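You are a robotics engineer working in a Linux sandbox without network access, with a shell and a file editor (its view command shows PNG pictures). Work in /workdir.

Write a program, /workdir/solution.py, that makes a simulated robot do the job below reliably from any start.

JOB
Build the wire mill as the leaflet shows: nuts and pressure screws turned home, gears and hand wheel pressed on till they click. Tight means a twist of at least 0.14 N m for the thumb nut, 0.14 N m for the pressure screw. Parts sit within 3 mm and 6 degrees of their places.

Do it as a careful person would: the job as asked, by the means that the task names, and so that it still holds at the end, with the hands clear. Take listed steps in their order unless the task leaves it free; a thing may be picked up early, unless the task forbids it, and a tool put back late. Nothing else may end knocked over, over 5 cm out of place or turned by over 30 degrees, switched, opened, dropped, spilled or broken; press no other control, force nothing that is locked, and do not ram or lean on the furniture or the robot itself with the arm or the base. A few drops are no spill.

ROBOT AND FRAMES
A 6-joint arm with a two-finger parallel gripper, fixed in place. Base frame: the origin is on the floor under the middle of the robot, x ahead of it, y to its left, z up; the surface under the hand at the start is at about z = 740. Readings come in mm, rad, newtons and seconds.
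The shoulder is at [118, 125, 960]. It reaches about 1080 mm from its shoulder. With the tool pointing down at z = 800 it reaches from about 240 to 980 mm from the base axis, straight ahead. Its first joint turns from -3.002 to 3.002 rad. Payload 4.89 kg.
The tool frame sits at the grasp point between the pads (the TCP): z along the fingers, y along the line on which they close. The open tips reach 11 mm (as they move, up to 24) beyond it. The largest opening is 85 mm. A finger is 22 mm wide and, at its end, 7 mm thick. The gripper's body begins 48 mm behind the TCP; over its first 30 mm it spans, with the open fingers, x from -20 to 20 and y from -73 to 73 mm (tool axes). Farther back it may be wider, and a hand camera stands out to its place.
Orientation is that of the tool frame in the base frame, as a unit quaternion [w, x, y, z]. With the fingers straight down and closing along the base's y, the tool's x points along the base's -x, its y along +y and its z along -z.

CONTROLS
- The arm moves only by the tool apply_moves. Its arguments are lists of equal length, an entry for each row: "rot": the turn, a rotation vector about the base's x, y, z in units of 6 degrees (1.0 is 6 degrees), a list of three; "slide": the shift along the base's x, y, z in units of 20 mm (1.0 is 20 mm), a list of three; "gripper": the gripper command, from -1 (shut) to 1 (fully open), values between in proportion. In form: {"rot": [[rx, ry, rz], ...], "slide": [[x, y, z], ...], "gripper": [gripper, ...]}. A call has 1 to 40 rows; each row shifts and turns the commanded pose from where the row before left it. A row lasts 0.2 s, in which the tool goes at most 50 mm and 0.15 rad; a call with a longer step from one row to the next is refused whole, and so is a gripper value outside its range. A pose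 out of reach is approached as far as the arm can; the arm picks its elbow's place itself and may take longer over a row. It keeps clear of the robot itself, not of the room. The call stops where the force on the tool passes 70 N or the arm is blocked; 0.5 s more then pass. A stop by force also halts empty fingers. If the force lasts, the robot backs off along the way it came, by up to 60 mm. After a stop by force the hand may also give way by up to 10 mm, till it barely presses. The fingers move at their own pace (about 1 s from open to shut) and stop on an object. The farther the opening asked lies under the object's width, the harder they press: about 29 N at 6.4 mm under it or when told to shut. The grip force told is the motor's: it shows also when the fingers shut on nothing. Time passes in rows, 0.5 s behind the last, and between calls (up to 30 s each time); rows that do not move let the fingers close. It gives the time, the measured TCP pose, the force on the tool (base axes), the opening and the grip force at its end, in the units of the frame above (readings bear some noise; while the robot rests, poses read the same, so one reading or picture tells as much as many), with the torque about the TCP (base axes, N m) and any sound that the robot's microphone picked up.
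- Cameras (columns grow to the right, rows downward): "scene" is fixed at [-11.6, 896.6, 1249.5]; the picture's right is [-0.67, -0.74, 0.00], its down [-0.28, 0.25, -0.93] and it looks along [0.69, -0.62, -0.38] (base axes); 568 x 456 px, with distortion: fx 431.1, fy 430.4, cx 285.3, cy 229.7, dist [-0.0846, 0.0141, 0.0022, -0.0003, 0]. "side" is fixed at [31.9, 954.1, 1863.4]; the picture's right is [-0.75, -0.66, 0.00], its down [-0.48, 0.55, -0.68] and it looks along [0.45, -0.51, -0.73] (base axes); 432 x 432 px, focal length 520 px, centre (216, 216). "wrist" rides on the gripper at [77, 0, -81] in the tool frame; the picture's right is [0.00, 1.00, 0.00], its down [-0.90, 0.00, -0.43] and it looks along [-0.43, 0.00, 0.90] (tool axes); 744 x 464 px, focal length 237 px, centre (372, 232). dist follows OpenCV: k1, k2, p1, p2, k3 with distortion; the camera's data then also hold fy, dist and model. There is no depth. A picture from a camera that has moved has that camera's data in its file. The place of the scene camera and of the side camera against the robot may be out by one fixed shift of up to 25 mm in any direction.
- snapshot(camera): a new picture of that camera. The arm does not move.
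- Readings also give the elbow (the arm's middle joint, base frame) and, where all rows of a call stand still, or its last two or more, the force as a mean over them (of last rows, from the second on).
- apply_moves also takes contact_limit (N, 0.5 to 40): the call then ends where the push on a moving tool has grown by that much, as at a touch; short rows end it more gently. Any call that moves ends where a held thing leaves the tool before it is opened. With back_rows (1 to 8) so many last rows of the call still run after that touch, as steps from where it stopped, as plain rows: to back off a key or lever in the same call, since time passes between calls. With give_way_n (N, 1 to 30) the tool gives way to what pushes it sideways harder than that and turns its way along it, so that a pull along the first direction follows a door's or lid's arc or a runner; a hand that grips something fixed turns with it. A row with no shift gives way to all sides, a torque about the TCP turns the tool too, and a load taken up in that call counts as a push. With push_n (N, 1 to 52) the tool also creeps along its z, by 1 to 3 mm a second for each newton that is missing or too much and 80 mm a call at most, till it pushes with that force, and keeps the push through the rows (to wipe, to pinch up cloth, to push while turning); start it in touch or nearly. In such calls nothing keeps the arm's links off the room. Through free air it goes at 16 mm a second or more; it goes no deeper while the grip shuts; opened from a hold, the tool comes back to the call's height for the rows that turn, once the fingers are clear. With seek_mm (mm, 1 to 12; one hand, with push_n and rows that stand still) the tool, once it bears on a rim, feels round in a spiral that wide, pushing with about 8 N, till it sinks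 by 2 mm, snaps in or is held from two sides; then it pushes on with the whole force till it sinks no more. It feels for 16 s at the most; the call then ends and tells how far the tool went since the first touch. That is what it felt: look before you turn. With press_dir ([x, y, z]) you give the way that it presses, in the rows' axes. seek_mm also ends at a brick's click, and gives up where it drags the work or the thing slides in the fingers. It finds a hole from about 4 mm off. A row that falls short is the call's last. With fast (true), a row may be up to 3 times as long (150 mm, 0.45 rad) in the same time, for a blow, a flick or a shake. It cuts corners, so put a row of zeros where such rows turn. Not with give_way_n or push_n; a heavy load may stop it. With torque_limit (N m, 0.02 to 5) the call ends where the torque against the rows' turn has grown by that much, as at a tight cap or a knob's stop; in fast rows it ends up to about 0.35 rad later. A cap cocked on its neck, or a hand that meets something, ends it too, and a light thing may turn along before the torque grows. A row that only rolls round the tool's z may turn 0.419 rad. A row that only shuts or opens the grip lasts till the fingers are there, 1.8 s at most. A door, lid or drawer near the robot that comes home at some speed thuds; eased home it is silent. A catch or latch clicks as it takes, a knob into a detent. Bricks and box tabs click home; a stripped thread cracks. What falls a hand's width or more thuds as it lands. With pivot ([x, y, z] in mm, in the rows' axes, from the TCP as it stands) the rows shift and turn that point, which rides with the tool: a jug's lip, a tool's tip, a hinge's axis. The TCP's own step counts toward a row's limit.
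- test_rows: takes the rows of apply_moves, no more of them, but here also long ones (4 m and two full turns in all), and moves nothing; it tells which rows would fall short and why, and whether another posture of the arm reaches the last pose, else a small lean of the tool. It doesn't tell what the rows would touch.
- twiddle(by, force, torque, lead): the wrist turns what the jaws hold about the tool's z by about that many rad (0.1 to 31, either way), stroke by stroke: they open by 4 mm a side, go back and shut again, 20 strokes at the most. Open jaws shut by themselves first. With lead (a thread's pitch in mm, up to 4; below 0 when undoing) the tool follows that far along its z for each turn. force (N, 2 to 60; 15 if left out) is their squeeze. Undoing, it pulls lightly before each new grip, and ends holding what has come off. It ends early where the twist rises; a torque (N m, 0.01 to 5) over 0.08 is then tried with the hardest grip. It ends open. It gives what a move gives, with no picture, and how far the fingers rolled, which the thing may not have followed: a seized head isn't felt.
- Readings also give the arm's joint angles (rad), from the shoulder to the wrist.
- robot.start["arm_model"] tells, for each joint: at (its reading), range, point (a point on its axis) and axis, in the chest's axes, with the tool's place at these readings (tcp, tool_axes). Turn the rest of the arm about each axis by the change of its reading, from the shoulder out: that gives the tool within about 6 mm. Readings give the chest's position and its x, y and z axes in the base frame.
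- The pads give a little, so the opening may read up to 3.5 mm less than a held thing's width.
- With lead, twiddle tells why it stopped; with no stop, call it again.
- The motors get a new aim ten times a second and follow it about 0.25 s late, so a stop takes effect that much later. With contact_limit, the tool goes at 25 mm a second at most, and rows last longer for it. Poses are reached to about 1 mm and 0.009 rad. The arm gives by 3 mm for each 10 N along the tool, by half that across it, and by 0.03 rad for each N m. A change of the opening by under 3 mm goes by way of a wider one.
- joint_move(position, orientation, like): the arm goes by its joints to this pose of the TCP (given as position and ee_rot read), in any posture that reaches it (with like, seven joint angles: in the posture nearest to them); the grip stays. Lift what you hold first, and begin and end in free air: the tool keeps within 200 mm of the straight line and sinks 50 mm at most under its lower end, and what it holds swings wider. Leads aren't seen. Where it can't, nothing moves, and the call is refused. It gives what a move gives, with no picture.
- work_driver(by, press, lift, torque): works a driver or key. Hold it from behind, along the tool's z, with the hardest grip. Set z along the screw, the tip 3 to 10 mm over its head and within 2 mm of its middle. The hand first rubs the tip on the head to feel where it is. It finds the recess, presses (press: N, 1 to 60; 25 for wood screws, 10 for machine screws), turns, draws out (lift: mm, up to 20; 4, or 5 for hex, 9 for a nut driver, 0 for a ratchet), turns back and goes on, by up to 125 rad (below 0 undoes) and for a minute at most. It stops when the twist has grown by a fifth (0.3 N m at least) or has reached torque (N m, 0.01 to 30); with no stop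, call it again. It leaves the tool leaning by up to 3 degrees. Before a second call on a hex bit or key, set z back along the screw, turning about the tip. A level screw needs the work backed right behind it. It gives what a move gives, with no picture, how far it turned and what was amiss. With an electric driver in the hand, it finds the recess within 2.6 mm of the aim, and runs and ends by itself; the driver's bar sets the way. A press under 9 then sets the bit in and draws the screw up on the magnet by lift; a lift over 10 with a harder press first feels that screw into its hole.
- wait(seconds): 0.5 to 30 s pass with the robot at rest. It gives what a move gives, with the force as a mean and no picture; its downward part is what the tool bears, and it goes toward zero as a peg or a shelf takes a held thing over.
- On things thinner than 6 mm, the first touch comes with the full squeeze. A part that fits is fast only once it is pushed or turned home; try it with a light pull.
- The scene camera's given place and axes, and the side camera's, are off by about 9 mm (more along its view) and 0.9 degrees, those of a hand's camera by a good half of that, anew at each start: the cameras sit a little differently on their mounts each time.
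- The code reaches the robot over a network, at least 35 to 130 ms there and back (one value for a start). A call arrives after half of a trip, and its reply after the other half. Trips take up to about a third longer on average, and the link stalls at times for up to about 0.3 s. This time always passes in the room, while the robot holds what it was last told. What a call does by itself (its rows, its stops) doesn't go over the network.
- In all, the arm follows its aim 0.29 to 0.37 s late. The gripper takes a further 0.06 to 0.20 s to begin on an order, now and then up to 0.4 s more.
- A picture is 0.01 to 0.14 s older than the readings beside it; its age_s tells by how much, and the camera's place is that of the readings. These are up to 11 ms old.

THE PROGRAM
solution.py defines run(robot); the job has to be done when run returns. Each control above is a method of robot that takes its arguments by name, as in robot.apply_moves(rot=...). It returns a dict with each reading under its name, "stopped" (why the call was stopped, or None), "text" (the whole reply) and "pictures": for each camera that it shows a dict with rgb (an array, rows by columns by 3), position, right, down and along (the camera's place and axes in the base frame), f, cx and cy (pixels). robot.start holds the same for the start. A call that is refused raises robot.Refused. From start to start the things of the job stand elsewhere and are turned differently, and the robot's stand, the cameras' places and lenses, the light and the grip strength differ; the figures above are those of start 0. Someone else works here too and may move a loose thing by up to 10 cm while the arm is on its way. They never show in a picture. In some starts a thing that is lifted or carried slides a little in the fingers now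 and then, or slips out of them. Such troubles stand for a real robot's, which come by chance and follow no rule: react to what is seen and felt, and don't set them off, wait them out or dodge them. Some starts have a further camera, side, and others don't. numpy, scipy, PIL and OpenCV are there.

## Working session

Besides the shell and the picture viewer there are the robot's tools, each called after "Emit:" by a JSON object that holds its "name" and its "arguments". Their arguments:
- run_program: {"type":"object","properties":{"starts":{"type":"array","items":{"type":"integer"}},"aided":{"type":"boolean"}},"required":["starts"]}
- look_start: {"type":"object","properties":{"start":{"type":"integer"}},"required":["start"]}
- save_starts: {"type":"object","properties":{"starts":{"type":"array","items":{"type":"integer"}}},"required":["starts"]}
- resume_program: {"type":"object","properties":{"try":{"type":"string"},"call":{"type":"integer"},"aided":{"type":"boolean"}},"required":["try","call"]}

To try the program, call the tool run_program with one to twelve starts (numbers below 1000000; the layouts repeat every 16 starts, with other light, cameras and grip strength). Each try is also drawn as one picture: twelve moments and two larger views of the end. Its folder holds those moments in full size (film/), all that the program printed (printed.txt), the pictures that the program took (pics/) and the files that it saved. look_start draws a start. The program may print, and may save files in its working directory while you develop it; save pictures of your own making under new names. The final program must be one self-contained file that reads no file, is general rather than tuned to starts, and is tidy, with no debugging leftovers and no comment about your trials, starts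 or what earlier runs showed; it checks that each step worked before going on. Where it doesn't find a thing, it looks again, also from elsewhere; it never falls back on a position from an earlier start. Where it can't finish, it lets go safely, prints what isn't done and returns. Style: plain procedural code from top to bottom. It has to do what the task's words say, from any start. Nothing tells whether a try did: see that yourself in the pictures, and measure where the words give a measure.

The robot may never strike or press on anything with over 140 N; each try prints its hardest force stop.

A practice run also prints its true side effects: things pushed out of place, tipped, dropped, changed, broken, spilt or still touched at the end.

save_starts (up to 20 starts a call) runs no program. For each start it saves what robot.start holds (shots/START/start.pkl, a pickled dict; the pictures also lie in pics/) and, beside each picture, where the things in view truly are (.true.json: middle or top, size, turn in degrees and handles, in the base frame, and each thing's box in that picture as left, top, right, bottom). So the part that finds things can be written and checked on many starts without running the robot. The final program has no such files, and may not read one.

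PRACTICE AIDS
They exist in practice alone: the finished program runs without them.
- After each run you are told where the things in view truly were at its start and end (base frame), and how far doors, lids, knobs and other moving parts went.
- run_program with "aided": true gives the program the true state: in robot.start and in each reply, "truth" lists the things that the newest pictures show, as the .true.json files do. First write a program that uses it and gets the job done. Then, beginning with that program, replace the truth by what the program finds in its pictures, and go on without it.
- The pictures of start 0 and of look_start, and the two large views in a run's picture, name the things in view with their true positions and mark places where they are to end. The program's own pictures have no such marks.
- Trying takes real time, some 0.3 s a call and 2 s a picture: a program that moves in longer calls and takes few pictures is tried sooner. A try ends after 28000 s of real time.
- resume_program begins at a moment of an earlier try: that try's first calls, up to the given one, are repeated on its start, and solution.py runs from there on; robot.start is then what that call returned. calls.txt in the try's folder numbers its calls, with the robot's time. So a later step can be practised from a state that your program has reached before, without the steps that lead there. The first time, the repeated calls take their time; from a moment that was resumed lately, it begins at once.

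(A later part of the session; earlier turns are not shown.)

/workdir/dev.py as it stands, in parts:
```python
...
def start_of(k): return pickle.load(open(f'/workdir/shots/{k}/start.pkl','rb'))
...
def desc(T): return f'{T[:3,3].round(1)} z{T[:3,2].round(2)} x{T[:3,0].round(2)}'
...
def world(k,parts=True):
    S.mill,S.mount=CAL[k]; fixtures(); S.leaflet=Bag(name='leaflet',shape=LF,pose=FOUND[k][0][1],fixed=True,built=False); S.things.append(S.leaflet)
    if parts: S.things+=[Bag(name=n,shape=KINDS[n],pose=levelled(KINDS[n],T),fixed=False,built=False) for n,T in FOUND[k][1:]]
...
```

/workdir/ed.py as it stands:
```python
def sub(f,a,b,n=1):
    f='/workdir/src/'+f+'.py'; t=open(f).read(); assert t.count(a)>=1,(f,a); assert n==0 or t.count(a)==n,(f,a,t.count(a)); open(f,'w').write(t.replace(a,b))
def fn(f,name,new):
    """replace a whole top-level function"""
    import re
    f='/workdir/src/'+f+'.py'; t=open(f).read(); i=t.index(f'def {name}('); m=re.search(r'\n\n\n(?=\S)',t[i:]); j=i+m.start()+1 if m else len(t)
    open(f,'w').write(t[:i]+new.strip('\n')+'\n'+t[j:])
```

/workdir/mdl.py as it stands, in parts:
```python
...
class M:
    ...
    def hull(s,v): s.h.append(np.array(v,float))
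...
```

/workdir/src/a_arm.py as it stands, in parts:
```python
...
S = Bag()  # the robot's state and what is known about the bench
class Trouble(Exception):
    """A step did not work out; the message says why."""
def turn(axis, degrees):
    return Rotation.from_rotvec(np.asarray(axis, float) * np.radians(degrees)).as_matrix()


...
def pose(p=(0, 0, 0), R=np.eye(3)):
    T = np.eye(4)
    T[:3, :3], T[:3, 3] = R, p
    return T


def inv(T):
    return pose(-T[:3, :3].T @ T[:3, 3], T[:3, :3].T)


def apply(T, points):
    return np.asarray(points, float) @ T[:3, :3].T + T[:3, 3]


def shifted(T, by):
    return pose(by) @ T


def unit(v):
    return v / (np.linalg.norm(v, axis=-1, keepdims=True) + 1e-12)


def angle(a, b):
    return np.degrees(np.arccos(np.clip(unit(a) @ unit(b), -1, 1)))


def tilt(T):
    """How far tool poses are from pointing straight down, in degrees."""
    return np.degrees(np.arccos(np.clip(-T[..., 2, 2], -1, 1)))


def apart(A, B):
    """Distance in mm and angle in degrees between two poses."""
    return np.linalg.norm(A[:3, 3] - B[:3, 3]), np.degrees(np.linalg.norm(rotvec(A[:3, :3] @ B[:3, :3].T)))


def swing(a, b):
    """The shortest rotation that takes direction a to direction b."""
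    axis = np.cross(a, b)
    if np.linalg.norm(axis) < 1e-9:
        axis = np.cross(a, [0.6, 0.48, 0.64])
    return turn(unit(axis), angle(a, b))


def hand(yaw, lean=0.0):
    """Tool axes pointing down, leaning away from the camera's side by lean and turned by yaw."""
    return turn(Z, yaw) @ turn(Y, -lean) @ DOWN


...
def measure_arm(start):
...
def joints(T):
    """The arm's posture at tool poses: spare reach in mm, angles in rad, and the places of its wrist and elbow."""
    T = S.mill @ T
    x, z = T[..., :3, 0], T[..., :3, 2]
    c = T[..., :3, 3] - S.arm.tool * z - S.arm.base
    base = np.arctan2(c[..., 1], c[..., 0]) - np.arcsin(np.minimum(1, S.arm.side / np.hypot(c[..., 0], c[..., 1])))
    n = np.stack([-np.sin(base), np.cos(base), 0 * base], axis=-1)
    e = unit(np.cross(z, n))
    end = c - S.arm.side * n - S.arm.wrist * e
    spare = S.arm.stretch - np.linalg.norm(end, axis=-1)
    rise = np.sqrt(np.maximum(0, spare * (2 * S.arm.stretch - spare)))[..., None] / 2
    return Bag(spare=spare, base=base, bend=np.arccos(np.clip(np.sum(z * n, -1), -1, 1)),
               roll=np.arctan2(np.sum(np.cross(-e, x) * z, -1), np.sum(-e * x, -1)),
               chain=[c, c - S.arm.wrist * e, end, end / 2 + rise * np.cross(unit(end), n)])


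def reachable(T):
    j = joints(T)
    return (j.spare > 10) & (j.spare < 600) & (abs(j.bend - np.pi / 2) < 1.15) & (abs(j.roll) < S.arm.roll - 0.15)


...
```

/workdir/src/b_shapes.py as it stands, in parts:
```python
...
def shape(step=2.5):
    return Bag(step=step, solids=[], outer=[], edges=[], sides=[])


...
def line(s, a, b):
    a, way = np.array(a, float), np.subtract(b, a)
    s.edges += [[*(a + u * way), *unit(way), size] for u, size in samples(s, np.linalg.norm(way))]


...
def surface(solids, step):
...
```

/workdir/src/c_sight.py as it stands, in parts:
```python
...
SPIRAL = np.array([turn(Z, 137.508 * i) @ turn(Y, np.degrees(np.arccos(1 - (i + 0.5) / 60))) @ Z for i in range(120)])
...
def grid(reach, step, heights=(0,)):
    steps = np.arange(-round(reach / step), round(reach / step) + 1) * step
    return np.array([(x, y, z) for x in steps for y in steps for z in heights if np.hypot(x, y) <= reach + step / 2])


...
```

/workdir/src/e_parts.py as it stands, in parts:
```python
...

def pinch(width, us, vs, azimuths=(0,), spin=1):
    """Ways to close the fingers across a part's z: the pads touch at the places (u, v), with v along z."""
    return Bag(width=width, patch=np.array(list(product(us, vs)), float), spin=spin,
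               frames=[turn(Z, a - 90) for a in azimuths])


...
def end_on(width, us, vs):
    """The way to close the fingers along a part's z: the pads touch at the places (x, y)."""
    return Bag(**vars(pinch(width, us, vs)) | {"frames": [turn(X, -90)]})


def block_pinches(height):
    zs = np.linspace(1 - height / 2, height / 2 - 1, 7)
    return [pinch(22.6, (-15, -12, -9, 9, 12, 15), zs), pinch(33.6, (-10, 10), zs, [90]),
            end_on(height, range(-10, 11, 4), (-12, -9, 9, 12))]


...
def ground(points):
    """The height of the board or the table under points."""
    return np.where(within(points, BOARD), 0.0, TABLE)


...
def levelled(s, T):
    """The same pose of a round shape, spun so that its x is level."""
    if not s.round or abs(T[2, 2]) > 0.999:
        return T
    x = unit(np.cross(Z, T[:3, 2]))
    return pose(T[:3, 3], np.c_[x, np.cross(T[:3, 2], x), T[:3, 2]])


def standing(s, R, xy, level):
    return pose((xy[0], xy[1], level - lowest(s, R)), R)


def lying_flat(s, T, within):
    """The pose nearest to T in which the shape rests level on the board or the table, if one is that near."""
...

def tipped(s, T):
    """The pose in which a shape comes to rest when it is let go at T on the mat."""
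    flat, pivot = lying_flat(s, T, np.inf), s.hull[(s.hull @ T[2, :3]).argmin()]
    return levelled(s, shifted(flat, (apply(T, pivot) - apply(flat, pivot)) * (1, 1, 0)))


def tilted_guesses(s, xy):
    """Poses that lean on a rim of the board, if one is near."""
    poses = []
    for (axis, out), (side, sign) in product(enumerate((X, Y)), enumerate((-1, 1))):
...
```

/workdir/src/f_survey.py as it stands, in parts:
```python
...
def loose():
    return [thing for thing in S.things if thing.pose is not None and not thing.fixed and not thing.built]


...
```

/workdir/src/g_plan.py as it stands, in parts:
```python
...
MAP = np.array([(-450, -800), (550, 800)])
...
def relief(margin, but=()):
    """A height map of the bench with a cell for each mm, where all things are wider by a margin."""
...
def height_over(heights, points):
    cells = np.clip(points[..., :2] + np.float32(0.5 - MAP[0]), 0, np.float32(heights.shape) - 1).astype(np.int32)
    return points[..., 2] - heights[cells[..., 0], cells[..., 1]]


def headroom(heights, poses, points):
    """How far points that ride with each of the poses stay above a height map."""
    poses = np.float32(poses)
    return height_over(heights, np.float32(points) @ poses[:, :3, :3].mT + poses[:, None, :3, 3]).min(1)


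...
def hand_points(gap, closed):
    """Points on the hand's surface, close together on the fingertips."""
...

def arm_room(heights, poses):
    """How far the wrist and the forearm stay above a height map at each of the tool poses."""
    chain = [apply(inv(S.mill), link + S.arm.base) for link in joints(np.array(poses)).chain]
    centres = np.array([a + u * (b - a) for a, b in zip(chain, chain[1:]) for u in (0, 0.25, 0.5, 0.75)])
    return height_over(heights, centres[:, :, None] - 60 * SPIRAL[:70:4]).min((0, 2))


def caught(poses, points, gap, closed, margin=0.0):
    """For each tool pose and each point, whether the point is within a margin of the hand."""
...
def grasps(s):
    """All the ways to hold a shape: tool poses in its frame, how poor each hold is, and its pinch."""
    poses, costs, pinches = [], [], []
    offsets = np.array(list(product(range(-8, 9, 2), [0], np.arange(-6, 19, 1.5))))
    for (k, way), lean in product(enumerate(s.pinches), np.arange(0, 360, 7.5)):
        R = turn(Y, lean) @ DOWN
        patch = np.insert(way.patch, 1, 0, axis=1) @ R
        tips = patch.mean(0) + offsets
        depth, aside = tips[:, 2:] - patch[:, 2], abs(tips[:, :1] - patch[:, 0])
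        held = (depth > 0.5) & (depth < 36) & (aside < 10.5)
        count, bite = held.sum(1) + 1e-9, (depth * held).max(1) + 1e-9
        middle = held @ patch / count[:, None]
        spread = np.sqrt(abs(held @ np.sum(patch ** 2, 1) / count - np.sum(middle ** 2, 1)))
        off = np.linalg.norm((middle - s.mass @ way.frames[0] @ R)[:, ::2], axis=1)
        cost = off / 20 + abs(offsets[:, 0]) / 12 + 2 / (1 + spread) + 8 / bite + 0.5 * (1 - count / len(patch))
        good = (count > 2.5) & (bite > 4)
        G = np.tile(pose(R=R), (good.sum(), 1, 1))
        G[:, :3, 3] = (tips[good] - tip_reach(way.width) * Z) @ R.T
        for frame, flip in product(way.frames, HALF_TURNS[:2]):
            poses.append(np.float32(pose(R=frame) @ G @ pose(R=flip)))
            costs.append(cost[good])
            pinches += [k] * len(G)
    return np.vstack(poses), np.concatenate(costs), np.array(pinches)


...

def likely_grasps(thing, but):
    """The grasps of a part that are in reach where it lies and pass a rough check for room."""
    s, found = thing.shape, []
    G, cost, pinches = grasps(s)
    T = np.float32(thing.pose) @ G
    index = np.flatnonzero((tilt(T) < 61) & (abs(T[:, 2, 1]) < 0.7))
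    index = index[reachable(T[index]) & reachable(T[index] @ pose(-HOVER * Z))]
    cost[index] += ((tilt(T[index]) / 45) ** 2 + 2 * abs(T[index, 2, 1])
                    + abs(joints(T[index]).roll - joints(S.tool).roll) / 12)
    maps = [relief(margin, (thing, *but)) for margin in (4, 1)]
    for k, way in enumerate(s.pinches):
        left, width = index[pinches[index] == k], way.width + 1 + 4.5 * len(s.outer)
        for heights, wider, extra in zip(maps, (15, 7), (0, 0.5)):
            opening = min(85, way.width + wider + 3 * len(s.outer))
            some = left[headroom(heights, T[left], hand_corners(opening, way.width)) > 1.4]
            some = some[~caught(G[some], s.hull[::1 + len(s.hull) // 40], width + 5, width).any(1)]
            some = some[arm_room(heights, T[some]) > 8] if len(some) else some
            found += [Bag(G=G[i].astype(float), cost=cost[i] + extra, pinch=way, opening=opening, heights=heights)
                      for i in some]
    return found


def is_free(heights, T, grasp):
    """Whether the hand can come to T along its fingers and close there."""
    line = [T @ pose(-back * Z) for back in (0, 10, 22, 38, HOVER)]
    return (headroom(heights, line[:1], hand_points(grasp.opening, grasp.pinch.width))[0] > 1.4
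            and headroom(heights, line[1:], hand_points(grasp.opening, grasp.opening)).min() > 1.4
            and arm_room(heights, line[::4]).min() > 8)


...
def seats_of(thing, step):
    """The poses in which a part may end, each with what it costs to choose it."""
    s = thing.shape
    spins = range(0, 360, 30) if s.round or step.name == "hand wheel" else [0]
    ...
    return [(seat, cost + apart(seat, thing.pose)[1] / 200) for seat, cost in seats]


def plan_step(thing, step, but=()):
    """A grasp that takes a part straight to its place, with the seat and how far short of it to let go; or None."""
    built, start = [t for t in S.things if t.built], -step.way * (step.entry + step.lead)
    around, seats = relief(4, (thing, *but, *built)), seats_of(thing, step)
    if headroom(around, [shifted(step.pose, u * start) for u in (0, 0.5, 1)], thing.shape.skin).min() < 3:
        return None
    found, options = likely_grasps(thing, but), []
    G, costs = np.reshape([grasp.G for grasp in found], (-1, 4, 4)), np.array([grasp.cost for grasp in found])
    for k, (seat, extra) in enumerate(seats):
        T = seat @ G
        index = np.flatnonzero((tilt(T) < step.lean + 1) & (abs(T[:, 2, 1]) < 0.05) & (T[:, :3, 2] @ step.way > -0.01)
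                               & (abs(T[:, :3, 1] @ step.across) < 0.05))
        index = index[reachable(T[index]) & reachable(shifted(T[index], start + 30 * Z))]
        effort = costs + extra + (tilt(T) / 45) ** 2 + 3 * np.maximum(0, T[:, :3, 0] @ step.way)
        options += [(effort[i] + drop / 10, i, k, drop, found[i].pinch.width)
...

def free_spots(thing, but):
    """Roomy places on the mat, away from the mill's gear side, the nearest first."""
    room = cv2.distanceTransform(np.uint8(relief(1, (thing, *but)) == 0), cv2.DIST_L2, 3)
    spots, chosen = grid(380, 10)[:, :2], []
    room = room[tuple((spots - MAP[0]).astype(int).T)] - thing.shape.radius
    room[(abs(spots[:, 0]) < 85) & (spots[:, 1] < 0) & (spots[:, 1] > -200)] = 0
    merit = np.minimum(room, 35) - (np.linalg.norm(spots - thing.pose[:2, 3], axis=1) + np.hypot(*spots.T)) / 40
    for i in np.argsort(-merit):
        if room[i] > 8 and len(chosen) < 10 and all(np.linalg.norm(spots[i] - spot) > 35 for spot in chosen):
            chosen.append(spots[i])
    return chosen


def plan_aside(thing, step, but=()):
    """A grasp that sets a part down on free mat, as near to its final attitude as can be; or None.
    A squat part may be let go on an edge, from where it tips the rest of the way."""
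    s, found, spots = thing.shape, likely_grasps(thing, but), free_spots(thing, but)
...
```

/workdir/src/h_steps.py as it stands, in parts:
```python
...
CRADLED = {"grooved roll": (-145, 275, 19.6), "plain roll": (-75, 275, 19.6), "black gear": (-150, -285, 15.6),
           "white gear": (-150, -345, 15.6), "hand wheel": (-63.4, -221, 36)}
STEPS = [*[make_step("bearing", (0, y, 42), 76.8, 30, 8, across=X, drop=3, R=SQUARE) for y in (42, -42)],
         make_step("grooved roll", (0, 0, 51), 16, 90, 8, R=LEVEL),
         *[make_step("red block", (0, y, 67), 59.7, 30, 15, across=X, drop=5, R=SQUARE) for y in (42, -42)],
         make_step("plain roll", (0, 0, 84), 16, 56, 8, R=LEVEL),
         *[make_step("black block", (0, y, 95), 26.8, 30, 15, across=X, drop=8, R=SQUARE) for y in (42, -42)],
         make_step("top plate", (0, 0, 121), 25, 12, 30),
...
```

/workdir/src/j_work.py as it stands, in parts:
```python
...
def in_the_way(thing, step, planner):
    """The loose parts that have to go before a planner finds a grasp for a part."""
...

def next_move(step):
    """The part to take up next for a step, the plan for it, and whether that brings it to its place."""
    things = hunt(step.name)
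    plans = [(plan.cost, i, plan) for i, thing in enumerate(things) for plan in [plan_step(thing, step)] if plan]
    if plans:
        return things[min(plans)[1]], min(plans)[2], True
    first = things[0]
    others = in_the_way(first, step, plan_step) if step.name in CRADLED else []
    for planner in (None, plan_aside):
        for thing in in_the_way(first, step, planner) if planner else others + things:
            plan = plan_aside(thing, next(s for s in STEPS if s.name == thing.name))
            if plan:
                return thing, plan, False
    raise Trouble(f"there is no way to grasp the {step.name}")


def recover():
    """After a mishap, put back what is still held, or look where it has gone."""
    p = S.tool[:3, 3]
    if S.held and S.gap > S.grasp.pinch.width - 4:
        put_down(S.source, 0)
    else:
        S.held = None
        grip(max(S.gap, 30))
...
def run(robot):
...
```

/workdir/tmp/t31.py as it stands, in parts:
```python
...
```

```bash
cd /workdir && cat > tmp/t32.py <<'E'
exec(open('/workdir/dev.py').read())
k=12; world(k); measure_arm(start_of(k)); S.tool=pose((0,0,200),hand(0))
p=np.array([126,239.5,1.6]); th=[t for t in loose() if apart(t.pose,pose(p))[0]<3][0]; s=th.shape
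print('radial spare',[(l,int(joints(pose(p+5*Z,hand(39,l))).spare.round())) for l in (10,20,25,30,35,40,50,60,70)])
G,c,pi=grasps(s); T=np.float32(th.pose)@G; i=np.flatnonzero((tilt(T)<76)&(abs(T[:,2,1])<.7)); i=i[joints(T[i]).spare>-8]
for but in ((),[t for t in loose()]):
  H=relief(1,(th,*but))
  for k2,way in enumerate(s.pinches):
    j=i[pi[i]==k2]
    if not len(j): continue
    room=headroom(H,T[j],hand_points(way.width+7,way.width)); ok=~caught(G[j],s.skin,way.width+6,way.width+1).any(1); tl=tilt(T[j]).round(); sp=joints(T[j]).spare
    for a in np.unique(tl):
        m=(tl==a)&ok
        if m.any(): b=np.flatnonzero(m)[room[m].argmax()]; print(len(but),way.width,a,'room',room[b].round(1),'spare',sp[b].round(),'arm',arm_room(H,T[j[b]][None]).round(),'cost',c[j[b]].round(1),T[j[b]][:3,2],T[j[b]][:3,0])
for k in range(16):
    world(k); measure_arm(start_of(k)); b=apply(inv(S.mill),S.arm.base); print(k,b.round(),sorted((int(np.linalg.norm((t.pose[:3,3]-b)[:2])),t.name) for t in loose())[-2:], sorted(int(np.linalg.norm((t.pose[:3,3]-b)[:2])) for t in loose())[0])
E
python tmp/t32.py
```

```text
radial spare [(10, -65), (20, -29), (25, -12), (30, 2), (35, 14), (40, 24), (50, 36), (60, 38), (70, 29)]
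0 33.6 41.0 room 4.6 spare -0.0 arm [0.] cost 3.3 [ 0.07  0.66 -0.75] [-0.59 -0.58 -0.56]
0 33.6 48.0 room 3.5 spare 19.0 arm [-35.] cost 3.2 [ 0.14  0.73 -0.67] [-0.58 -0.49 -0.65]
0 33.6 54.0 room 3.8 spare 30.0 arm [-88.] cost 3.4 [ 0.22  0.78 -0.58] [0.55 0.39 0.74]
0 33.6 61.0 room -0.7 spare 29.0 arm [-131.] cost 2.7 [ 0.29  0.83 -0.48] [0.52 0.29 0.8 ]
0 33.6 68.0 room -14.3 spare 17.0 arm [-160.] cost 1.6 [ 0.35  0.86 -0.37] [0.48 0.18 0.86]
0 33.6 75.0 room -27.9 spare 3.0 arm [-176.] cost 1.6 [ 0.41  0.87 -0.26] [0.43 0.06 0.9 ]
17 33.6 41.0 room 4.6 spare -0.0 arm [0.] cost 3.3 [ 0.07  0.66 -0.75] [-0.59 -0.58 -0.56]
17 33.6 48.0 room 3.5 spare 19.0 arm [-35.] cost 3.2 [ 0.14  0.73 -0.67] [-0.58 -0.49 -0.65]
17 33.6 54.0 room 3.8 spare 30.0 arm [-88.] cost 3.4 [ 0.22  0.78 -0.58] [0.55 0.39 0.74]
17 33.6 61.0 room -0.7 spare 29.0 arm [-131.] cost 2.7 [ 0.29  0.83 -0.48] [0.52 0.29 0.8 ]
17 33.6 68.0 room -14.3 spare 17.0 arm [-160.] cost 1.6 [ 0.35  0.86 -0.37] [0.48 0.18 0.86]
17 33.6 75.0 room -27.9 spare 3.0 arm [-176.] cost 1.6 [ 0.41  0.87 -0.26] [0.43 0.06 0.9 ]
0 [-711. -350.  208.] [(891, 'plain roll'), (1029, 'top plate')] 541
1 [-661. -400.  208.] [(893, 'plain roll'), (986, 'top plate')] 500
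2 [-611. -350.  208.] [(845, 'thumb nut'), (911, 'top plate')] 402
3 [-661. -350.  208.] [(898, 'red block'), (1000, 'top plate')] 504
4 [-711. -349.  208.] [(891, 'plain roll'), (942, 'top plate')] 561
5 [-561. -450.  208.] [(872, 'plain roll'), (985, 'top plate')] 357
6 [-611. -350.  208.] [(856, 'black block'), (970, 'top plate')] 416
7 [-678. -407.  208.] [(962, 'top plate'), (1014, 'bearing')] 465
8 [-661. -350.  209.] [(925, 'top plate'), (1013, 'thumb nut')] 500
9 [-728.  108.  208.] [(863, 'pinion'), (874, 'bearing')] 504
10 [-661. -350.  208.] [(891, 'thumb nut'), (984, 'top plate')] 458
11 [-711. -350.  209.] [(921, 'red block'), (1023, 'top plate')] 496
12 [-678. -407.  208.] [(1010, 'top plate'), (1031, 'bearing')] 471
13 [-561. -450.  209.] [(929, 'bearing'), (994, 'top plate')] 424
14 [-611. -350.  208.] [(894, 'red block'), (898, 'top plate')] 415
15 [-661. -450.  208.] [(1003, 'top plate'), (1023, 'red block')] 510
```

```bash
cd /workdir && cat > tmp/e1.py <<'E'
from ed import *
sub('a_arm','''               chain=[c, c - S.arm.wrist * e, end, end / 2 + rise * np.cross(unit(end), n)])''',
'''               links=[(c + 60 * z, c - 20 * z), (c + 10 * e, c - (S.arm.wrist + 10) * e),
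                      (c - S.arm.wrist * e, end - 14 * n), (end + 7 * n, end / 2 + rise * np.cross(unit(end), n))])''')
sub('a_arm','angles in rad, and the places of its wrist and elbow.','angles in rad, and the axes of its wrist and forearm.')
fn('g_plan','arm_room','''
def arm_room(heights, poses):
    """How far the wrist and the forearm stay above a height map at each of the tool poses."""
    centres = np.array([a + u * (b - a) for a, b in joints(np.array(poses)).links for u in np.linspace(0, 1, 6)])
    centres = np.float32(apply(inv(S.mill), centres + S.arm.base))
    return height_over(heights, centres[:, :, None] - np.float32(43 * SPIRAL[:66:3])).min((0, 2))
''')
E
PYTHONPATH=. python tmp/e1.py; cat > tmp/t32.py <<'E'
exec(open('/workdir/dev.py').read())
k=12; world(k); measure_arm(start_of(k)); S.tool=pose((0,0,200),hand(0)); print(S.arm)
p=np.array([126,239.5,1.6]); th=[t for t in loose() if apart(t.pose,pose(p))[0]<3][0]; s=th.shape
H=relief(4,(th,))
for d in range(-30,110,10):
    print(f'{d:4d}',' '.join(f'{int(joints(T).spare):4d}/{int(arm_room(H,[T])[0]):<4d}' for l in range(30,66,4) for T in [pose(p-hand(d,l)[:,2]*14,hand(d,l))]))
print(start_of(k)['arm_model'])
E
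python tmp/t32.py; grep -n "stop\|lean" runs/014_start10/replies.txt | grep -v "as at a touch\|grown" | head -20
```

```text
namespace(base=array([ 60.2,  -0.1, 960. ]), side=np.float64(133.88588000000001), stretch=np.float64(817.0449949713793), wrist=np.float64(99.994), tool=np.float64(242.07482037295935), roll=3.05433)
 -30  -68/83    -66/78    -63/85    -62/76    -61/74    -61/55    -62/33    -65/12    -68/-8  
 -20  -50/88    -45/80    -41/92    -38/80    -37/63    -37/33    -38/13    -41/-6    -46/-28 
 -10  -33/52    -26/51    -21/93    -18/79    -15/61    -14/29    -15/10    -18/-9    -23/-29 
   0  -18/31    -11/22     -4/14      0/-15     3/-24     5/-43     4/-55     3/-59     0/-79 
  10   -7/25      1/-10     9/-14    15/-31    19/-35    22/-53    23/-79    22/-98    19/-117
  20    1/1      11/-1     20/-12    26/-29    32/-41    35/-61    37/-79    37/-91    35/-110
  30    7/3      17/-12    26/-19    34/-36    40/-41    44/-84    46/-103   47/-122   45/-141
  40    9/5      20/2      29/-19    37/-28    43/-45    47/-86    50/-102   51/-100   50/-119
  50    7/3      18/0      27/-19    35/-35    41/-40    46/-82    48/-100   48/-104   47/-124
  60    2/26     13/6      22/-11    29/-27    35/-39    39/-55    41/-81    41/-118   39/-138
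  70   -6/35      3/2      12/-15    18/-27    24/-39    27/-58    29/-79    28/-99    26/-103
  80  -18/12     -9/3      -1/-7      4/-24     9/-27    12/-55    13/-59    13/-84    10/-107
  90  -33/36    -26/8     -19/-7    -14/19     -9/-22    -6/-18    -5/-33    -5/-57    -7/-79 
 100  -51/71    -45/49    -41/21    -37/61    -33/7     -31/17    -29/63    -28/35    -28/-15 
{'at': [-1.19433, -0.2049, 0.0, 1.87483, 1.67063, 1.57167, -1.19555], 'range': [[-2.96706, 2.96706], [-1.65806, 1.95477], [0.0, 0.0], [0.03491, 2.86234], [-1.15192, 4.76475], [-2.96706, 2.96706], [-3.05433, 3.05433]], 'point': [[60.0, 0.0, 0.0], [188.3, 50.7, 0.0], [188.3, 50.7, 0.0], [34.7, 83.0, 416.1], [178.1, -279.8, 377.3], [296.2, -233.1, 377.3], [332.9, -326.2, 277.4]], 'axis': [[0.0, 0.0, 1.0], [0.93, 0.3676, 0.0], [0.0, 0.0, 0.0], [0.93, 0.3676, 0.0], [-0.93, -0.3676, 0.0], [-0.3676, 0.93, -0.0008], [-0.0005, -0.001, -1.0]], 'slides': [False, False, False, False, False, False, False], 'tcp': [332.8, -326.3, 135.3], 'tool_axes': [[-1.0, -0.0011, 0.0005], [-0.0011, 1.0, -0.001], [-0.0005, -0.001, -1.0]]}
72:#98 182.2 apply_moves 6 {'contact_limit': 4} p[-0.9,0.8,68.6] F[0.2,-1.3,-3.0] T[0.03,-0.01,-0.02] gap 31.4 26.9 stopped in row 6: the force on the tool changed by as much as was asked; the commanded pose now lies on the row's line, as far along as the tool got
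120:#155 266.8 apply_moves 5 {'contact_limit': 4} p[0.4,0.5,101.0] F[0.3,-0.6,-4.2] T[-0.02,0.0,0.01] gap 30.7 26.7 stopped in row 5: the force on the tool changed by as much as was asked; the commanded pose now lies on the row's line, as far along as the tool got
183:#230 375.6 apply_moves 5 {'contact_limit': 4} p[21.8,41.7,163.0] F[-0.7,0.4,-1.4] T[0.01,-0.0,-0.01] gap 21.6 27.3 stopped in row 5: the force on the tool changed by as much as was asked; the commanded pose now lies on the row's line, as far along as the tool got
184:#231 383.9 apply_moves 3 {'push_n': 8, 'seek_mm': 3, 'press_dir': [0.0, 0.0, -1.0]} p[22.1,42.8,154.3] F[-0.8,-0.9,-0.5] T[0.03,-0.03,-0.18] gap 21.1 27.1 mean force: [-1.88, 0.9, 6.94] | the tool went since the first touch: [0.7, 0.7, -1.0] | stopped in row 3: it sank and bears again, or is held from two sides; the commanded pose is now the measured one
205:#252 454.3 apply_moves 14 {'torque_limit': 0.1} p[20.8,43.1,145.8] F[2.3,-1.1,-0.2] T[-0.02,-0.02,-0.1] gap 21.8 15.6 stopped in row 14: the torque grew by the amount asked; the commanded pose is now the measured one
213:#260 473.5 apply_moves 14 {'torque_limit': 0.1} p[21.5,42.0,147.9] F[-0.2,0.1,1.0] T[0.01,-0.02,0.07] gap 21.2 16.3 stopped in row 3: the torque grew by the amount asked; the commanded pose is now the measured one
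216:#263 489.9 twiddle 0 {'by': 1.5, 'torque': 0.25} p[20.6,42.5,147.7] F[0.8,0.6,-0.8] T[-0.0,-0.0,-0.01] gap 32.6 0.0 mean force: [0.15, -0.11, 0.02] | fingers rolled: 0.471 | strokes: 2 | stopped: the twist at the wrist rose to the torque asked for
230:#284 533.6 apply_moves 4  p[-123.4,129.3,48.1] F[0.6,-0.2,0.1] T[-0.01,-0.01,0.0] gap 20.8 26.9 the forearm leant on something, up to 43 N | stops so far: 1 | stopped in row 4: the arm was blocked (forearm on something outside); the commanded pose is now the measured one
231:#285 537.9 apply_moves 17  p[-200.6,304.3,46.5] F[-0.1,-0.2,-0.4] T[-0.02,-0.01,0.02] gap 20.8 26.9 stops so far: 1
232:#287 539.7 apply_moves 3  p[-193.5,299.9,29.5] F[-1.5,0.6,6.1] T[-0.05,0.07,-0.03] gap 20.8 26.9 stops so far: 1
233:#288 541.0 apply_moves 10 {'contact_limit': 3} p[-194.5,299.6,28.4] F[-0.7,0.2,-0.9] T[-0.04,-0.01,-0.03] gap 20.8 26.6 stops so far: 1 | stopped in row 4: the force on the tool changed by as much as was asked; the commanded pose now lies on the row's line, as far along as the tool got
234:#289 542.3 apply_moves 1  p[-194.7,300.1,29.2] F[-2.3,1.6,0.3] T[0.05,0.08,-0.04] gap 28.8 0.1 mean force: [-1.77, 1.52, 0.52] | stops so far: 1
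235:#290 543.6 apply_moves 3  p[-179.3,292.0,52.2] F[-0.5,0.7,0.2] T[0.01,-0.0,-0.0] gap 29.3 0.1 stops so far: 1
236:#291 547.2 apply_moves 9  p[-211.0,305.9,73.6] F[-0.7,0.8,0.4] T[-0.02,0.02,0.0] gap 37.3 0.2 stops so far: 1
237:#293 552.1 apply_moves 18  p[-195.7,343.2,159.7] F[0.5,0.3,0.5] T[-0.01,0.01,0.02] gap 85.5 0.0 stops so far: 1
238:#295 554.8 apply_moves 9  p[-172.5,307.1,159.9] F[-0.2,-0.9,0.2] T[-0.02,0.02,-0.01] gap 85.5 0.2 stops so far: 1
239:#297 557.5 apply_moves 9  p[-195.3,268.5,158.8] F[-0.7,0.8,0.2] T[0.01,-0.01,-0.01] gap 85.5 0.0 stops so far: 1
240:#299 564.4 apply_moves 12  p[-211.6,299.5,72.1] F[0.2,0.5,-0.9] T[0.0,0.01,-0.03] gap 37.5 0.1 stops so far: 1
241:#301 567.6 apply_moves 11  p[-190.5,335.8,159.6] F[0.3,0.2,-0.0] T[0.0,0.0,0.02] gap 84.9 0.2 stops so far: 1
242:#303 570.3 apply_moves 9  p[-169.5,297.9,159.1] F[-0.2,0.5,0.6] T[0.01,0.02,0.02] gap 84.9 0.0 stops so far: 1
```

```bash
cd /workdir && cat > tmp/e1.py <<'E'
from ed import *
sub('a_arm','(j.spare > 10)','(j.spare > 6)')
sub('g_plan','arm_room(heights, T[some]) > 8]','arm_room(heights, T[some]) > 4]')
sub('g_plan','arm_room(heights, line[::4]).min() > 8)','arm_room(heights, line[::4]).min() > 4)')
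fn('e_parts','rests','''
def downhill(s, up):
    """Of the directions near up in a shape, the one that brings its mass lowest when it points up."""
    near = np.array([up, *[swing(Z, up) @ turn(Z, a) @ turn(X, 5) @ Z for a in range(0, 360, 30)]])
    return near[(((s.mass - s.hull) @ near.T).max(0) + 0.02 * (np.arange(13) > 0)).argmin()]


def rests(s):
    """The directions in a shape that point up when it lies still on a level surface."""
    ups = unit(-np.unique(ConvexHull(s.hull).equations[:, :3].round(4), axis=0))
    return np.array([up for up in ups if (downhill(s, up) == up).all()])
''')
fn('e_parts','tipped','''
def tipped(s, T):
    """The pose in which a shape comes to rest when it is let go at T on the mat."""
    up, pivot = T[2, :3], s.hull[(s.hull @ T[2, :3]).argmin()]
    for _ in range(20):
        up = downhill(s, up)
    flat = lying_flat(s, T @ pose(R=swing(up, T[2, :3])), np.inf)
    return levelled(s, shifted(flat, (apply(T, pivot) - apply(flat, pivot)) * (1, 1, 0)))
''')
sub('e_parts','def pinch(width, us, vs, azimuths=(0,), spin=1):','def pinch(width, us, vs, azimuths=(0,), spin=1, cost=0):')
sub('e_parts','float), spin=spin,\n','float), spin=spin, cost=cost,\n')
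sub('e_parts','''            end_on(height, range(-10, 11, 4), (-12, -9, 9, 12))]''','''            end_on(height, range(-10, 11, 4), (-12, -9, 9, 12)), pinch(39.6, (-5, 0, 5), zs, (48, 68, 112, 132), 8, 4)]''')
sub('g_plan','costs.append(cost[good])','costs.append(cost[good] + way.cost)')
fn('g_plan','free_spots','''
def free_spots(thing, but):
    """Places on the mat, away from the mill's gear side, with room for a leaning hand; the nearest first."""
    heights, spots, chosen = relief(1, (thing, *but)), grid(380, 10)[:, :2], []
    room = cv2.distanceTransform(np.uint8(heights == 0), cv2.DIST_L2, 3)[tuple((spots - MAP[0]).astype(int).T)]
    room[(abs(spots[:, 0]) < 85) & (spots[:, 1] < 0) & (spots[:, 1] > -200)] = 0
    spots, room = spots[room > thing.shape.radius + 8], room[room > thing.shape.radius + 8]
    outward = spots - apply(inv(S.mill), S.arm.base)[:2]
    T = np.array([pose((*xy, 28), hand(np.degrees(np.arctan2(y, x)), 42)) for xy, (x, y) in zip(spots, outward)])
    handy = reachable(T) & (arm_room(heights, T) > 15) & (headroom(heights, T, hand_points(50, 50)) > 0)
    way = np.linalg.norm(spots - thing.pose[:2, 3], axis=1) + np.hypot(*spots.T)
    for i in np.argsort(way / 40 - np.minimum(room - thing.shape.radius, 35) - 25 * handy):
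        if len(chosen) < 10 and all(np.linalg.norm(spots[i] - spot) > 35 for spot in chosen):
            chosen.append(spots[i])
    return chosen
''')
E
PYTHONPATH=. python tmp/e1.py; (python tmp/t31.py 0 1 2 3 4 5 6 7 > tmp/a.txt 2>&1 & python tmp/t31.py 8 9 10 11 12 13 14 15 > tmp/b.txt 2>&1; wait; cat tmp/a.txt tmp/b.txt)
```

```text
0 29s bearing [bearing w23 11>23 up0.84>1.00>1.00 d0.0 c2.1] w23/38 0>0 c1.5 d2.5
    thumb nut [thumb nut w22 38>31 up0.00>0.93>1.00 d0.0 c2.7] w22/37 0>0 c1.3
1 40s 
2 38s 
3 38s 
4 48s bearing [bearing w34 28>0 up0.88>1.00>1.00 d0.0 c3.6] w23/38 0>0 c1.4 d2.5
    red block [red block w34 30>38 up0.00>0.93>1.00 d0.0 c2.0] w23/38 0>0 c1.6 d2.5
    pinion [pinion w30 58>23 up-0.22>0.93>1.00 d0.0 c5.0] w18/36 0>0 c1.3
5 54s bearing [bearing w34 0>0 up1.00>1.00>1.00 d0.0 c1.1] w23/38 0>0 c1.5 d2.5
    red block [red block w34 30>38 up0.00>0.93>1.00 d0.0 c2.0] w23/38 0>0 c1.4 d2.5
    black blo [black blo w23 14>16 up0.92>0.93>1.00 d0.0 c1.1] w23/38 0>0 c1.5 d7.5
6 49s red block [red block w34 30>38 up-0.00>-0.93>-1.00 d0.0 c2.2] w23/38 0>0 c1.5 d2.5
    black blo [black blo w34 38>31 up-0.00>0.93>1.00 d0.0 c2.4] w23/38 0>0 c1.5 d7.5
7 40s bearing [bearing w23 24>23 up0.92>0.93>1.00 d0.0 c2.4] w23/38 0>0 c1.5 d2.5
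    bearing [bearing w34 0>0 up1.00>1.00>1.00 d0.0 c1.0] w23/38 0>0 c1.5 d2.5
    thumb nut [thumb nut w22 38>31 up-0.00>0.93>1.00 d0.0 c2.9] w22/37 0>0 c1.3
    black gea [pressure  w50 7>8 up1.00>1.00>1.00 d0.0 c1.0] w32/50 23>23 c3.1 d10.0
8 40s thumb nut [thumb nut w22 30>30 up1.00>1.00>1.00 d0.0 c2.4] w22/37 0>0 c1.3
    hand whee [pressure  w50 0>0 up1.00>1.00>1.00 d0.0 c0.9] w72/85 15>15 c1.4
9 68s red block [red block w23 23>46 up-0.00>0.93>1.00 d0.0 c1.3] w23/38 0>0 c1.5 d2.5
    thumb nut [thumb nut w22 0>0 up-0.00>0.00>0.00 d0.0 c1.8] [thumb nut w22 30>38 up0.00>0.93>1.00 d1.2 c2.2] w22/37 0>0 c1.3
    hand whee [pressure  w50 0>0 up1.00>1.00>1.00 d0.0 c0.9] w72/85 15>15 c1.4
    pinion [pinion w30 3>1 up-0.21>-0.28>-0.28 d0.0 c1.8] [pinion w56 31>53 up-0.28>0.93>1.00 d0.0 c2.8] w18/36 0>0 c1.2
10 44s bearing [bearing w34 30>38 up0.00>0.93>1.00 d0.0 c2.3] w23/38 0>0 c1.4 d2.5
    thumb nut [thumb nut w22 30>38 up0.00>0.93>1.00 d1.2 c2.2] w22/37 0>0 c1.3
11 49s bearing w23/30 37>0 c4.4
    bearing [bearing w23 15>15 up1.00>1.00>1.00 d0.0 c1.7] w23/38 8>7 c3.1 d2.5
    grooved r [pressure  w50 0>0 up1.00>1.00>1.00 d0.0 c1.0] w32/47 0>0 c1.2
12 70s bearing w23/30 36>0 c4.6
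    bearing [bearing w40 33>23 up0.94>0.93>1.00 d0.0 c7.2] [bearing w34 7>7 up1.00>1.00>1.00 d0.0 c1.3] [bearing w34 8>7 up1.00>1.00>1.00 d0.0 c1.3] [bearing w34 8>7 up1.00>1.00>1.00 d0.0 c1.3] [bearing w34 8>7 up1.00>1.00>1.00 d0.0 c1.3] [bearing w34 8>7 up1.00>1.00>1.00 d0.0 c1.3] LOOP
    white gea [pressure  w50 0>0 up1.00>1.00>1.00 d0.0 c0.9] w32/50 0>0 c3.1 d5.0
    black gea [pressure  w50 0>0 up1.00>1.00>1.00 d0.0 c1.0] w32/50 23>23 c3.1 d10.0
13 35s 
14 39s bearing [bearing w34 0>0 up1.00>1.00>1.00 d0.0 c1.0] w23/38 0>0 c1.5 d2.5
15 41s bearing [bearing w34 0>0 up1.00>1.00>1.00 d0.0 c2.2] w23/38 0>0 c1.4 d2.5
    red block [red block w32 30>30 up-0.00>0.00>0.00 d0.0 c2.4] [red block w34 22>46 up0.00>0.93>1.00 d0.0 c1.8] w23/38 0>0 c1.5 d2.5
    pinion [pinion w30 51>31 up-0.20>0.93>1.00 d2.0 c4.9] w18/36 0>0 c1.3
```

```bash
cd /workdir && cat > tmp/t32.py <<'E'
exec(open('/workdir/dev.py').read())
def hunt(name): return [t for t in loose() if t.name==name]
k=12; world(k); measure_arm(start_of(k)); S.tool=pose((0,0,200),hand(0))
th,p,d=next_move(STEPS[0]); th.pose=STEPS[0].pose; th.built=True
for _ in range(3):
    t=time.time(); th,p,d=next_move(STEPS[1]); print(time.time()-t); th.pose=tipped(th.shape,p.seat); print(desc(th.pose), desc(p.seat))
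    f=likely_grasps(th,()); print(len(f),sum(g.pinch.width==22.6 for g in f), sorted({round(tilt(th.pose@g.G)) for g in f if g.pinch.width==22.6}))
    print([t.name for t in in_the_way(th,STEPS[1],plan_step)])
import cProfile; cProfile.run('plan_step(hunt("red block")[0],STEPS[3])',sort='cumtime')
E
python tmp/t32.py | head -40
```

```text
0.6660518646240234
[ 45.6 168.6   8.4] z[0. 0. 1.] x[ 0.5   0.87 -0.  ] [ 50.  170.   15.1] z[0.36 0.12 0.93] x[ 0.45  0.85 -0.28]
4169 1003 [7, 15, 23, 30, 38, 45, 52, 60]
[]
2.623318672180176
[ 50.  170.    8.4] z[ 0. -0.  1.] x[0.5  0.87 0.  ] [ 50.  170.    8.4] z[-0.  0.  1.] x[ 0.5   0.87 -0.  ]
4001 852 [7, 15, 22, 30, 37, 45, 52, 60]
[]
2.189359426498413
[ 50.  170.    8.4] z[ 0. -0.  1.] x[0.5  0.87 0.  ] [ 50.  170.    8.4] z[-0.  0.  1.] x[ 0.5   0.87 -0.  ]
4001 852 [7, 15, 22, 30, 37, 45, 52, 60]
[]
         54451 function calls in 1.883 seconds

   Ordered by: cumulative time

   ncalls  tottime  percall  cumtime  percall filename:lineno(function)
        1    0.000    0.000    1.883    1.883 {built-in method builtins.exec}
        1    0.004    0.004    1.883    1.883 <string>:1(<module>)
        1    0.017    0.017    1.879    1.879 g_plan.py:159(plan_step)
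        1    0.068    0.068    1.802    1.802 g_plan.py:111(likely_grasps)
       20    0.571    0.029    0.824    0.041 g_plan.py:36(height_over)
       12    0.294    0.024    0.705    0.059 g_plan.py:41(headroom)
        8    0.194    0.024    0.680    0.085 g_plan.py:59(arm_room)
       62    0.000    0.000    0.240    0.004 fromnumeric.py:51(_wrapfunc)
       51    0.000    0.000    0.231    0.005 fromnumeric.py:2241(clip)
       50    0.000    0.000    0.230    0.005 {method 'clip' of 'numpy.ndarray' objects}
       51    0.230    0.005    0.230    0.005 _methods.py:98(_clip)
        1    0.108    0.108    0.216    0.216 g_plan.py:81(grasps)
       20    0.056    0.003    0.106    0.005 a_arm.py:87(joints)
     1568    0.071    0.000    0.071    0.000 {method 'reduce' of 'numpy.ufunc' objects}
       10    0.001    0.000    0.062    0.006 a_arm.py:104(reachable)
    13770    0.051    0.000    0.051    0.000 {method 'astype' of 'numpy.ndarray' objects}
        3    0.003    0.001    0.040    0.013 g_plan.py:25(relief)
       36    0.000    0.000    0.036    0.001 {method 'min' of 'numpy.ndarray' objects}
       36    0.000    0.000    0.035    0.001 _methods.py:45(_amin)
        3    0.028    0.009    0.028    0.009 {dilate}
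       60    0.011    0.000    0.022    0.000 numeric.py:1556(cross)
     1566    0.009    0.000    0.021    0.000 a_arm.py:23(pose)
      260    0.007    0.000    0.019    0.000 _linalg.py:2623(norm)
```

```bash
cd /workdir && cat > tmp/e1.py <<'E'
from ed import *
sub('g_plan','''    handy = reachable(T) & (arm_room(heights, T) > 15) & (headroom(heights, T, hand_points(50, 50)) > 0)
''','''    handy = reachable(T) & (arm_room(heights, T) > 15) & (headroom(heights, T, hand_points(50, 50)) > 0)
    T[:, :3, :3] = hand(0)
''')
sub('g_plan',' - 25 * handy):',' - 25 * handy - 30 * (joints(T).spare > 25)):')
sub('g_plan','def likely_grasps(thing, but):','def likely_grasps(thing, but, worst=np.inf):')
sub('g_plan','''    for k, way in enumerate(s.pinches):
        left, width''','''    for k, way in enumerate(way for way in s.pinches if way.cost < worst):
        left, width''')
sub('g_plan','found, options = likely_grasps(thing, but), []','found, options = likely_grasps(thing, but, 1), []')
fn('j_work','next_move','''
def next_move(step):
    """The part to take up next for a step, the plan for it, and whether that brings it to its place."""
    things = hunt(step.name)
    plans = [(plan.cost, i, plan) for i, thing in enumerate(things) for plan in [plan_step(thing, step)] if plan]
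    if plans:
        return things[min(plans)[1]], min(plans)[2], True
    asides = [(thing, plan, False) for thing in things for plan in [plan_aside(thing, step)] if plan]
    for thing, plan, _ in asides if step.name not in CRADLED else []:
        moved = Bag(**vars(thing) | {"pose": tipped(thing.shape, plan.seat)})
        if min(angle(thing.pose[2, :3], seat[2, :3]) for seat, _ in seats_of(thing, step)) > 10:
            return thing, plan, False
        if plan_step(moved, step, [thing]):
            return thing, plan, False
    for planner in [plan_step] if asides else [plan_step, plan_aside]:
        for other in in_the_way(things[0], step, planner):
            plan = plan_aside(other, next(s for s in STEPS if s.name == other.name))
            if plan:
                return other, plan, False
    if not asides:
        raise Trouble(f"there is no way to grasp the {step.name}")
    return asides[0]
''')
E
PYTHONPATH=. python tmp/e1.py
cat > tmp/t33.py <<'E'
exec(open('/workdir/dev.py').read())
def hunt(name): return [t for t in loose() if t.name==name]
rng=np.random.default_rng(int(sys.argv[1])); names=['bearing','red block','black block','thumb nut','pressure screw','pinion','top plate','white gear','hand wheel','grooved roll']
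for it in range(int(sys.argv[2])):
    k=rng.integers(16); world(k); measure_arm(start_of(k)); S.tool=pose((0,0,200),hand(0)); name=names[it%len(names)]
    idx=max(i for i,s in enumerate(STEPS) if s.name==name); st=STEPS[idx]
    for s in STEPS[:idx]: t=hunt(s.name)[0]; t.pose=s.pose; t.built=True
    th=hunt(name)[0]; s=th.shape
    while True:
        xy=rng.uniform((-190,-370),(100,350)) if it%3 else rng.uniform((-230,-450),(150,400)); T=levelled(s,standing(s,s.flat[rng.integers(len(s.flat))],xy,ground(xy)))
        if headroom(relief(1,(th,)),[T],s.skin)[0]>-.5 and np.linalg.norm(xy-apply(inv(S.mill),S.arm.base)[:2])<1000: break
    th.pose=T; msg=f'{k} {name} {desc(T)}'; t0=time.time()
    for rep in range(7):
        try: t,p,direct=next_move(st)
        except Trouble as e: msg+=' BLOCKED '+desc(th.pose); p=None; break
        if direct: break
        new=tipped(t.shape,p.seat); msg+=f' [{t.name[:5] if t is not th else ""} w{p.pinch.width:.0f} {tilt(t.pose@p.G):.0f}>{tilt(p.seat@p.G):.0f} up{new[2,2]:.1f}]'; t.pose=new
    else: msg+=' LOOP'; p=None
    print(msg+(f' w{p.pinch.width:.0f} {tilt(t.pose@p.G):.0f}>{tilt(p.seat@p.G):.0f}' if p else ''),f'{time.time()-t0:.0f}s',flush=True)
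E
(python tmp/t33.py 1 30 > tmp/a.txt 2>&1 & python tmp/t31.py 9 12 15 11 8 7 > tmp/b.txt 2>&1; wait; cat tmp/a.txt tmp/b.txt)
```

```text
7 bearing [ 131.2 -327.5    4.8] z[-0.17  0.98  0.  ] x[-0.98 -0.17  0.  ] [ w23 15>53 up1.0] w23 0>0 2s
13 red block [-99.6 -65.2  16.3] z[-0. -0.  1.] x[-0.87  0.5  -0.  ] w23 0>0 1s
4 black block [-71.3  25.7  11.4] z[-0. -0.  1.] x[-0.98  0.17 -0.  ] [ w34 0>0 up1.0] w23 0>0 3s
1 thumb nut [-104.7  220.2   10.8] z[-0.34 -0.94  0.  ] x[ 0.94 -0.34  0.  ] [ w22 30>38 up1.0] w22 0>0 3s
4 pressure screw [ -58.5 -273.5   26.8] z[-0.34  0.94  0.  ] x[-0.94 -0.34  0.  ] w50 52>38 1s
6 pinion [-131.  -181.1   22.3] z[-0.59 -0.71  0.38] x[0.37 0.17 0.91] w18 46>23 1s
12 top plate [-123.4  -37.6   24.4] z[-0.84 -0.15 -0.52] x[-0.51 -0.09  0.85] [ w16 39>7 up0.0] [ w16 52>38 up1.0] w16 0>0 6s
15 white gear [ 88.9 151.8  17.6] z[-0.5  -0.87  0.  ] x[ 0.87 -0.5   0.  ] w32 15>15 1s
8 hand wheel [ -40.3 -286.6   35.2] z[-0.5   0.87  0.  ] x[ 0.15  0.09 -0.98] [press w50 0>0 up1.0] w72 18>15 11s
6 grooved roll [ 13.7 274.7  15.8] z[-0. -1.  0.] x[ 1. -0.  0.] w32 0>0 0s
9 bearing [-114.6  234.7   16.8] z[-0.98  0.17  0.  ] x[-0.17 -0.98  0.  ] [ w23 23>46 up1.0] w23 0>0 2s
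8 red block [-41.8 172.2  11.3] z[-0.94 -0.34  0.  ] x[0. 0. 1.] [ w34 30>38 up1.0] w23 0>0 3s
2 black block [ 81.5 130.8  11.4] z[-0.  0.  1.] x[-0.17  0.98 -0.  ] w23 7>7 0s
12 thumb nut [-134.4  207.7   10.8] z[0.87 0.5  0.  ] x[-0.5   0.87  0.  ] [ w22 15>53 up1.0] w22 0>0 3s
3 pressure screw [ 18.8 231.6  25.2] z[ 0.42 -0.73  0.54] x[ 0.87  0.5  -0.  ] w50 35>23 1s
15 pinion [-148.2   93.4   22.3] z[0.59 0.71 0.38] x[-0.11 -0.4   0.91] [ w18 24>23 up1.0] w18 0>0 5s
13 top plate [  5.3 291.7  39. ] z[-0. -0. -1.] x[-0.05 -1.    0.  ] [ w58 52>38 up0.0] w58 60>30 5s
13 white gear [ 66.8 105.5  17.6] z[-0.5  -0.87  0.  ] x[ 0.87 -0.5   0.  ] w32 7>7 1s
3 hand wheel [-167.5 -131.1   35.2] z[-0.  1.  0.] x[-0.77 -0.   -0.64] w72 40>0 1s
Traceback (most recent call last):
  File "/workdir/tmp/t33.py", line 14, in <module>
    try: t,p,direct=next_move(st)
                    ~~~~~~~~~^^^^
  File "/workdir/src/j_work.py", line 184, in next_move
    asides = [(thing, plan, False) for thing in things for plan in [plan_aside(thing, step)] if plan]
                                                                    ~~~~~~~~~~^^^^^^^^^^^^^
  File "/workdir/src/g_plan.py", line 216, in plan_aside
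    s, found, spots = thing.shape, likely_grasps(thing, but), free_spots(thing, but)
                                                              ~~~~~~~~~~^^^^^^^^^^^^
  File "/workdir/src/g_plan.py", line 204, in free_spots
    handy = reachable(T) & (arm_room(heights, T) > 15) & (headroom(heights, T, hand_points(50, 50)) > 0)
            ~~~~~~~~~^^^
  File "/workdir/src/a_arm.py", line 105, in reachable
    j = joints(T)
  File "/workdir/src/a_arm.py", line 89, in joints
    T = S.mill @ T
        ~~~~~~~^~~
ValueError: matmul: Input operand 1 has a mismatch in its core dimension 0, with gufunc signature (n?,k),(k,m?)->(n?,m?) (size 0 is different from 4)
9 45s red block [red block w23 23>46 up-0.00>0.93>1.00 d0.0 c1.3] w23/38 0>0 c1.5 d2.5
    thumb nut [thumb nut w22 0>0 up-0.00>0.00>0.00 d0.0 c1.8] [thumb nut w22 30>38 up0.00>0.93>1.00 d1.2 c2.2] w22/37 0>0 c1.3
    hand whee [pressure  w50 0>0 up1.00>1.00>1.00 d0.0 c0.9] w72/85 15>15 c1.4
    pinion [pinion w30 3>1 up-0.21>-0.28>-0.28 d0.0 c1.8] [pinion w56 31>53 up-0.28>0.93>1.00 d0.0 c2.8] w18/36 0>0 c1.2
12 48s bearing w23/30 36>0 c4.6
    bearing [bearing w40 33>23 up0.94>0.93>1.00 d0.0 c7.2] w23/38 0>0 c1.5 d2.5
    white gea [pressure  w50 0>0 up1.00>1.00>1.00 d0.0 c0.9] w32/50 0>0 c3.1 d5.0
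    black gea [pressure  w50 0>0 up1.00>1.00>1.00 d0.0 c1.0] w32/50 23>23 c3.1 d10.0
15 31s bearing [bearing w34 0>0 up1.00>1.00>1.00 d0.0 c2.2] w23/38 0>0 c1.4 d2.5
    red block [red block w32 30>30 up-0.00>0.00>0.00 d0.0 c2.4] [red block w34 22>46 up0.00>0.93>1.00 d0.0 c1.8] w23/38 0>0 c1.5 d2.5
    pinion [pinion w30 51>31 up-0.20>0.93>1.00 d2.0 c4.9] w18/36 0>0 c1.3
Traceback (most recent call last):
  File "/workdir/tmp/t31.py", line 8, in <module>
    try: th,p,direct=next_move(st)
                     ~~~~~~~~~^^^^
  File "/workdir/src/j_work.py", line 184, in next_move
    asides = [(thing, plan, False) for thing in things for plan in [plan_aside(thing, step)] if plan]
                                                                    ~~~~~~~~~~^^^^^^^^^^^^^
  File "/workdir/src/g_plan.py", line 216, in plan_aside
    s, found, spots = thing.shape, likely_grasps(thing, but), free_spots(thing, but)
                                                              ~~~~~~~~~~^^^^^^^^^^^^
  File "/workdir/src/g_plan.py", line 204, in free_spots
    handy = reachable(T) & (arm_room(heights, T) > 15) & (headroom(heights, T, hand_points(50, 50)) > 0)
            ~~~~~~~~~^^^
  File "/workdir/src/a_arm.py", line 105, in reachable
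    j = joints(T)
  File "/workdir/src/a_arm.py", line 89, in joints
    T = S.mill @ T
        ~~~~~~~^~~
ValueError: matmul: Input operand 1 has a mismatch in its core dimension 0, with gufunc signature (n?,k),(k,m?)->(n?,m?) (size 0 is different from 4)
```

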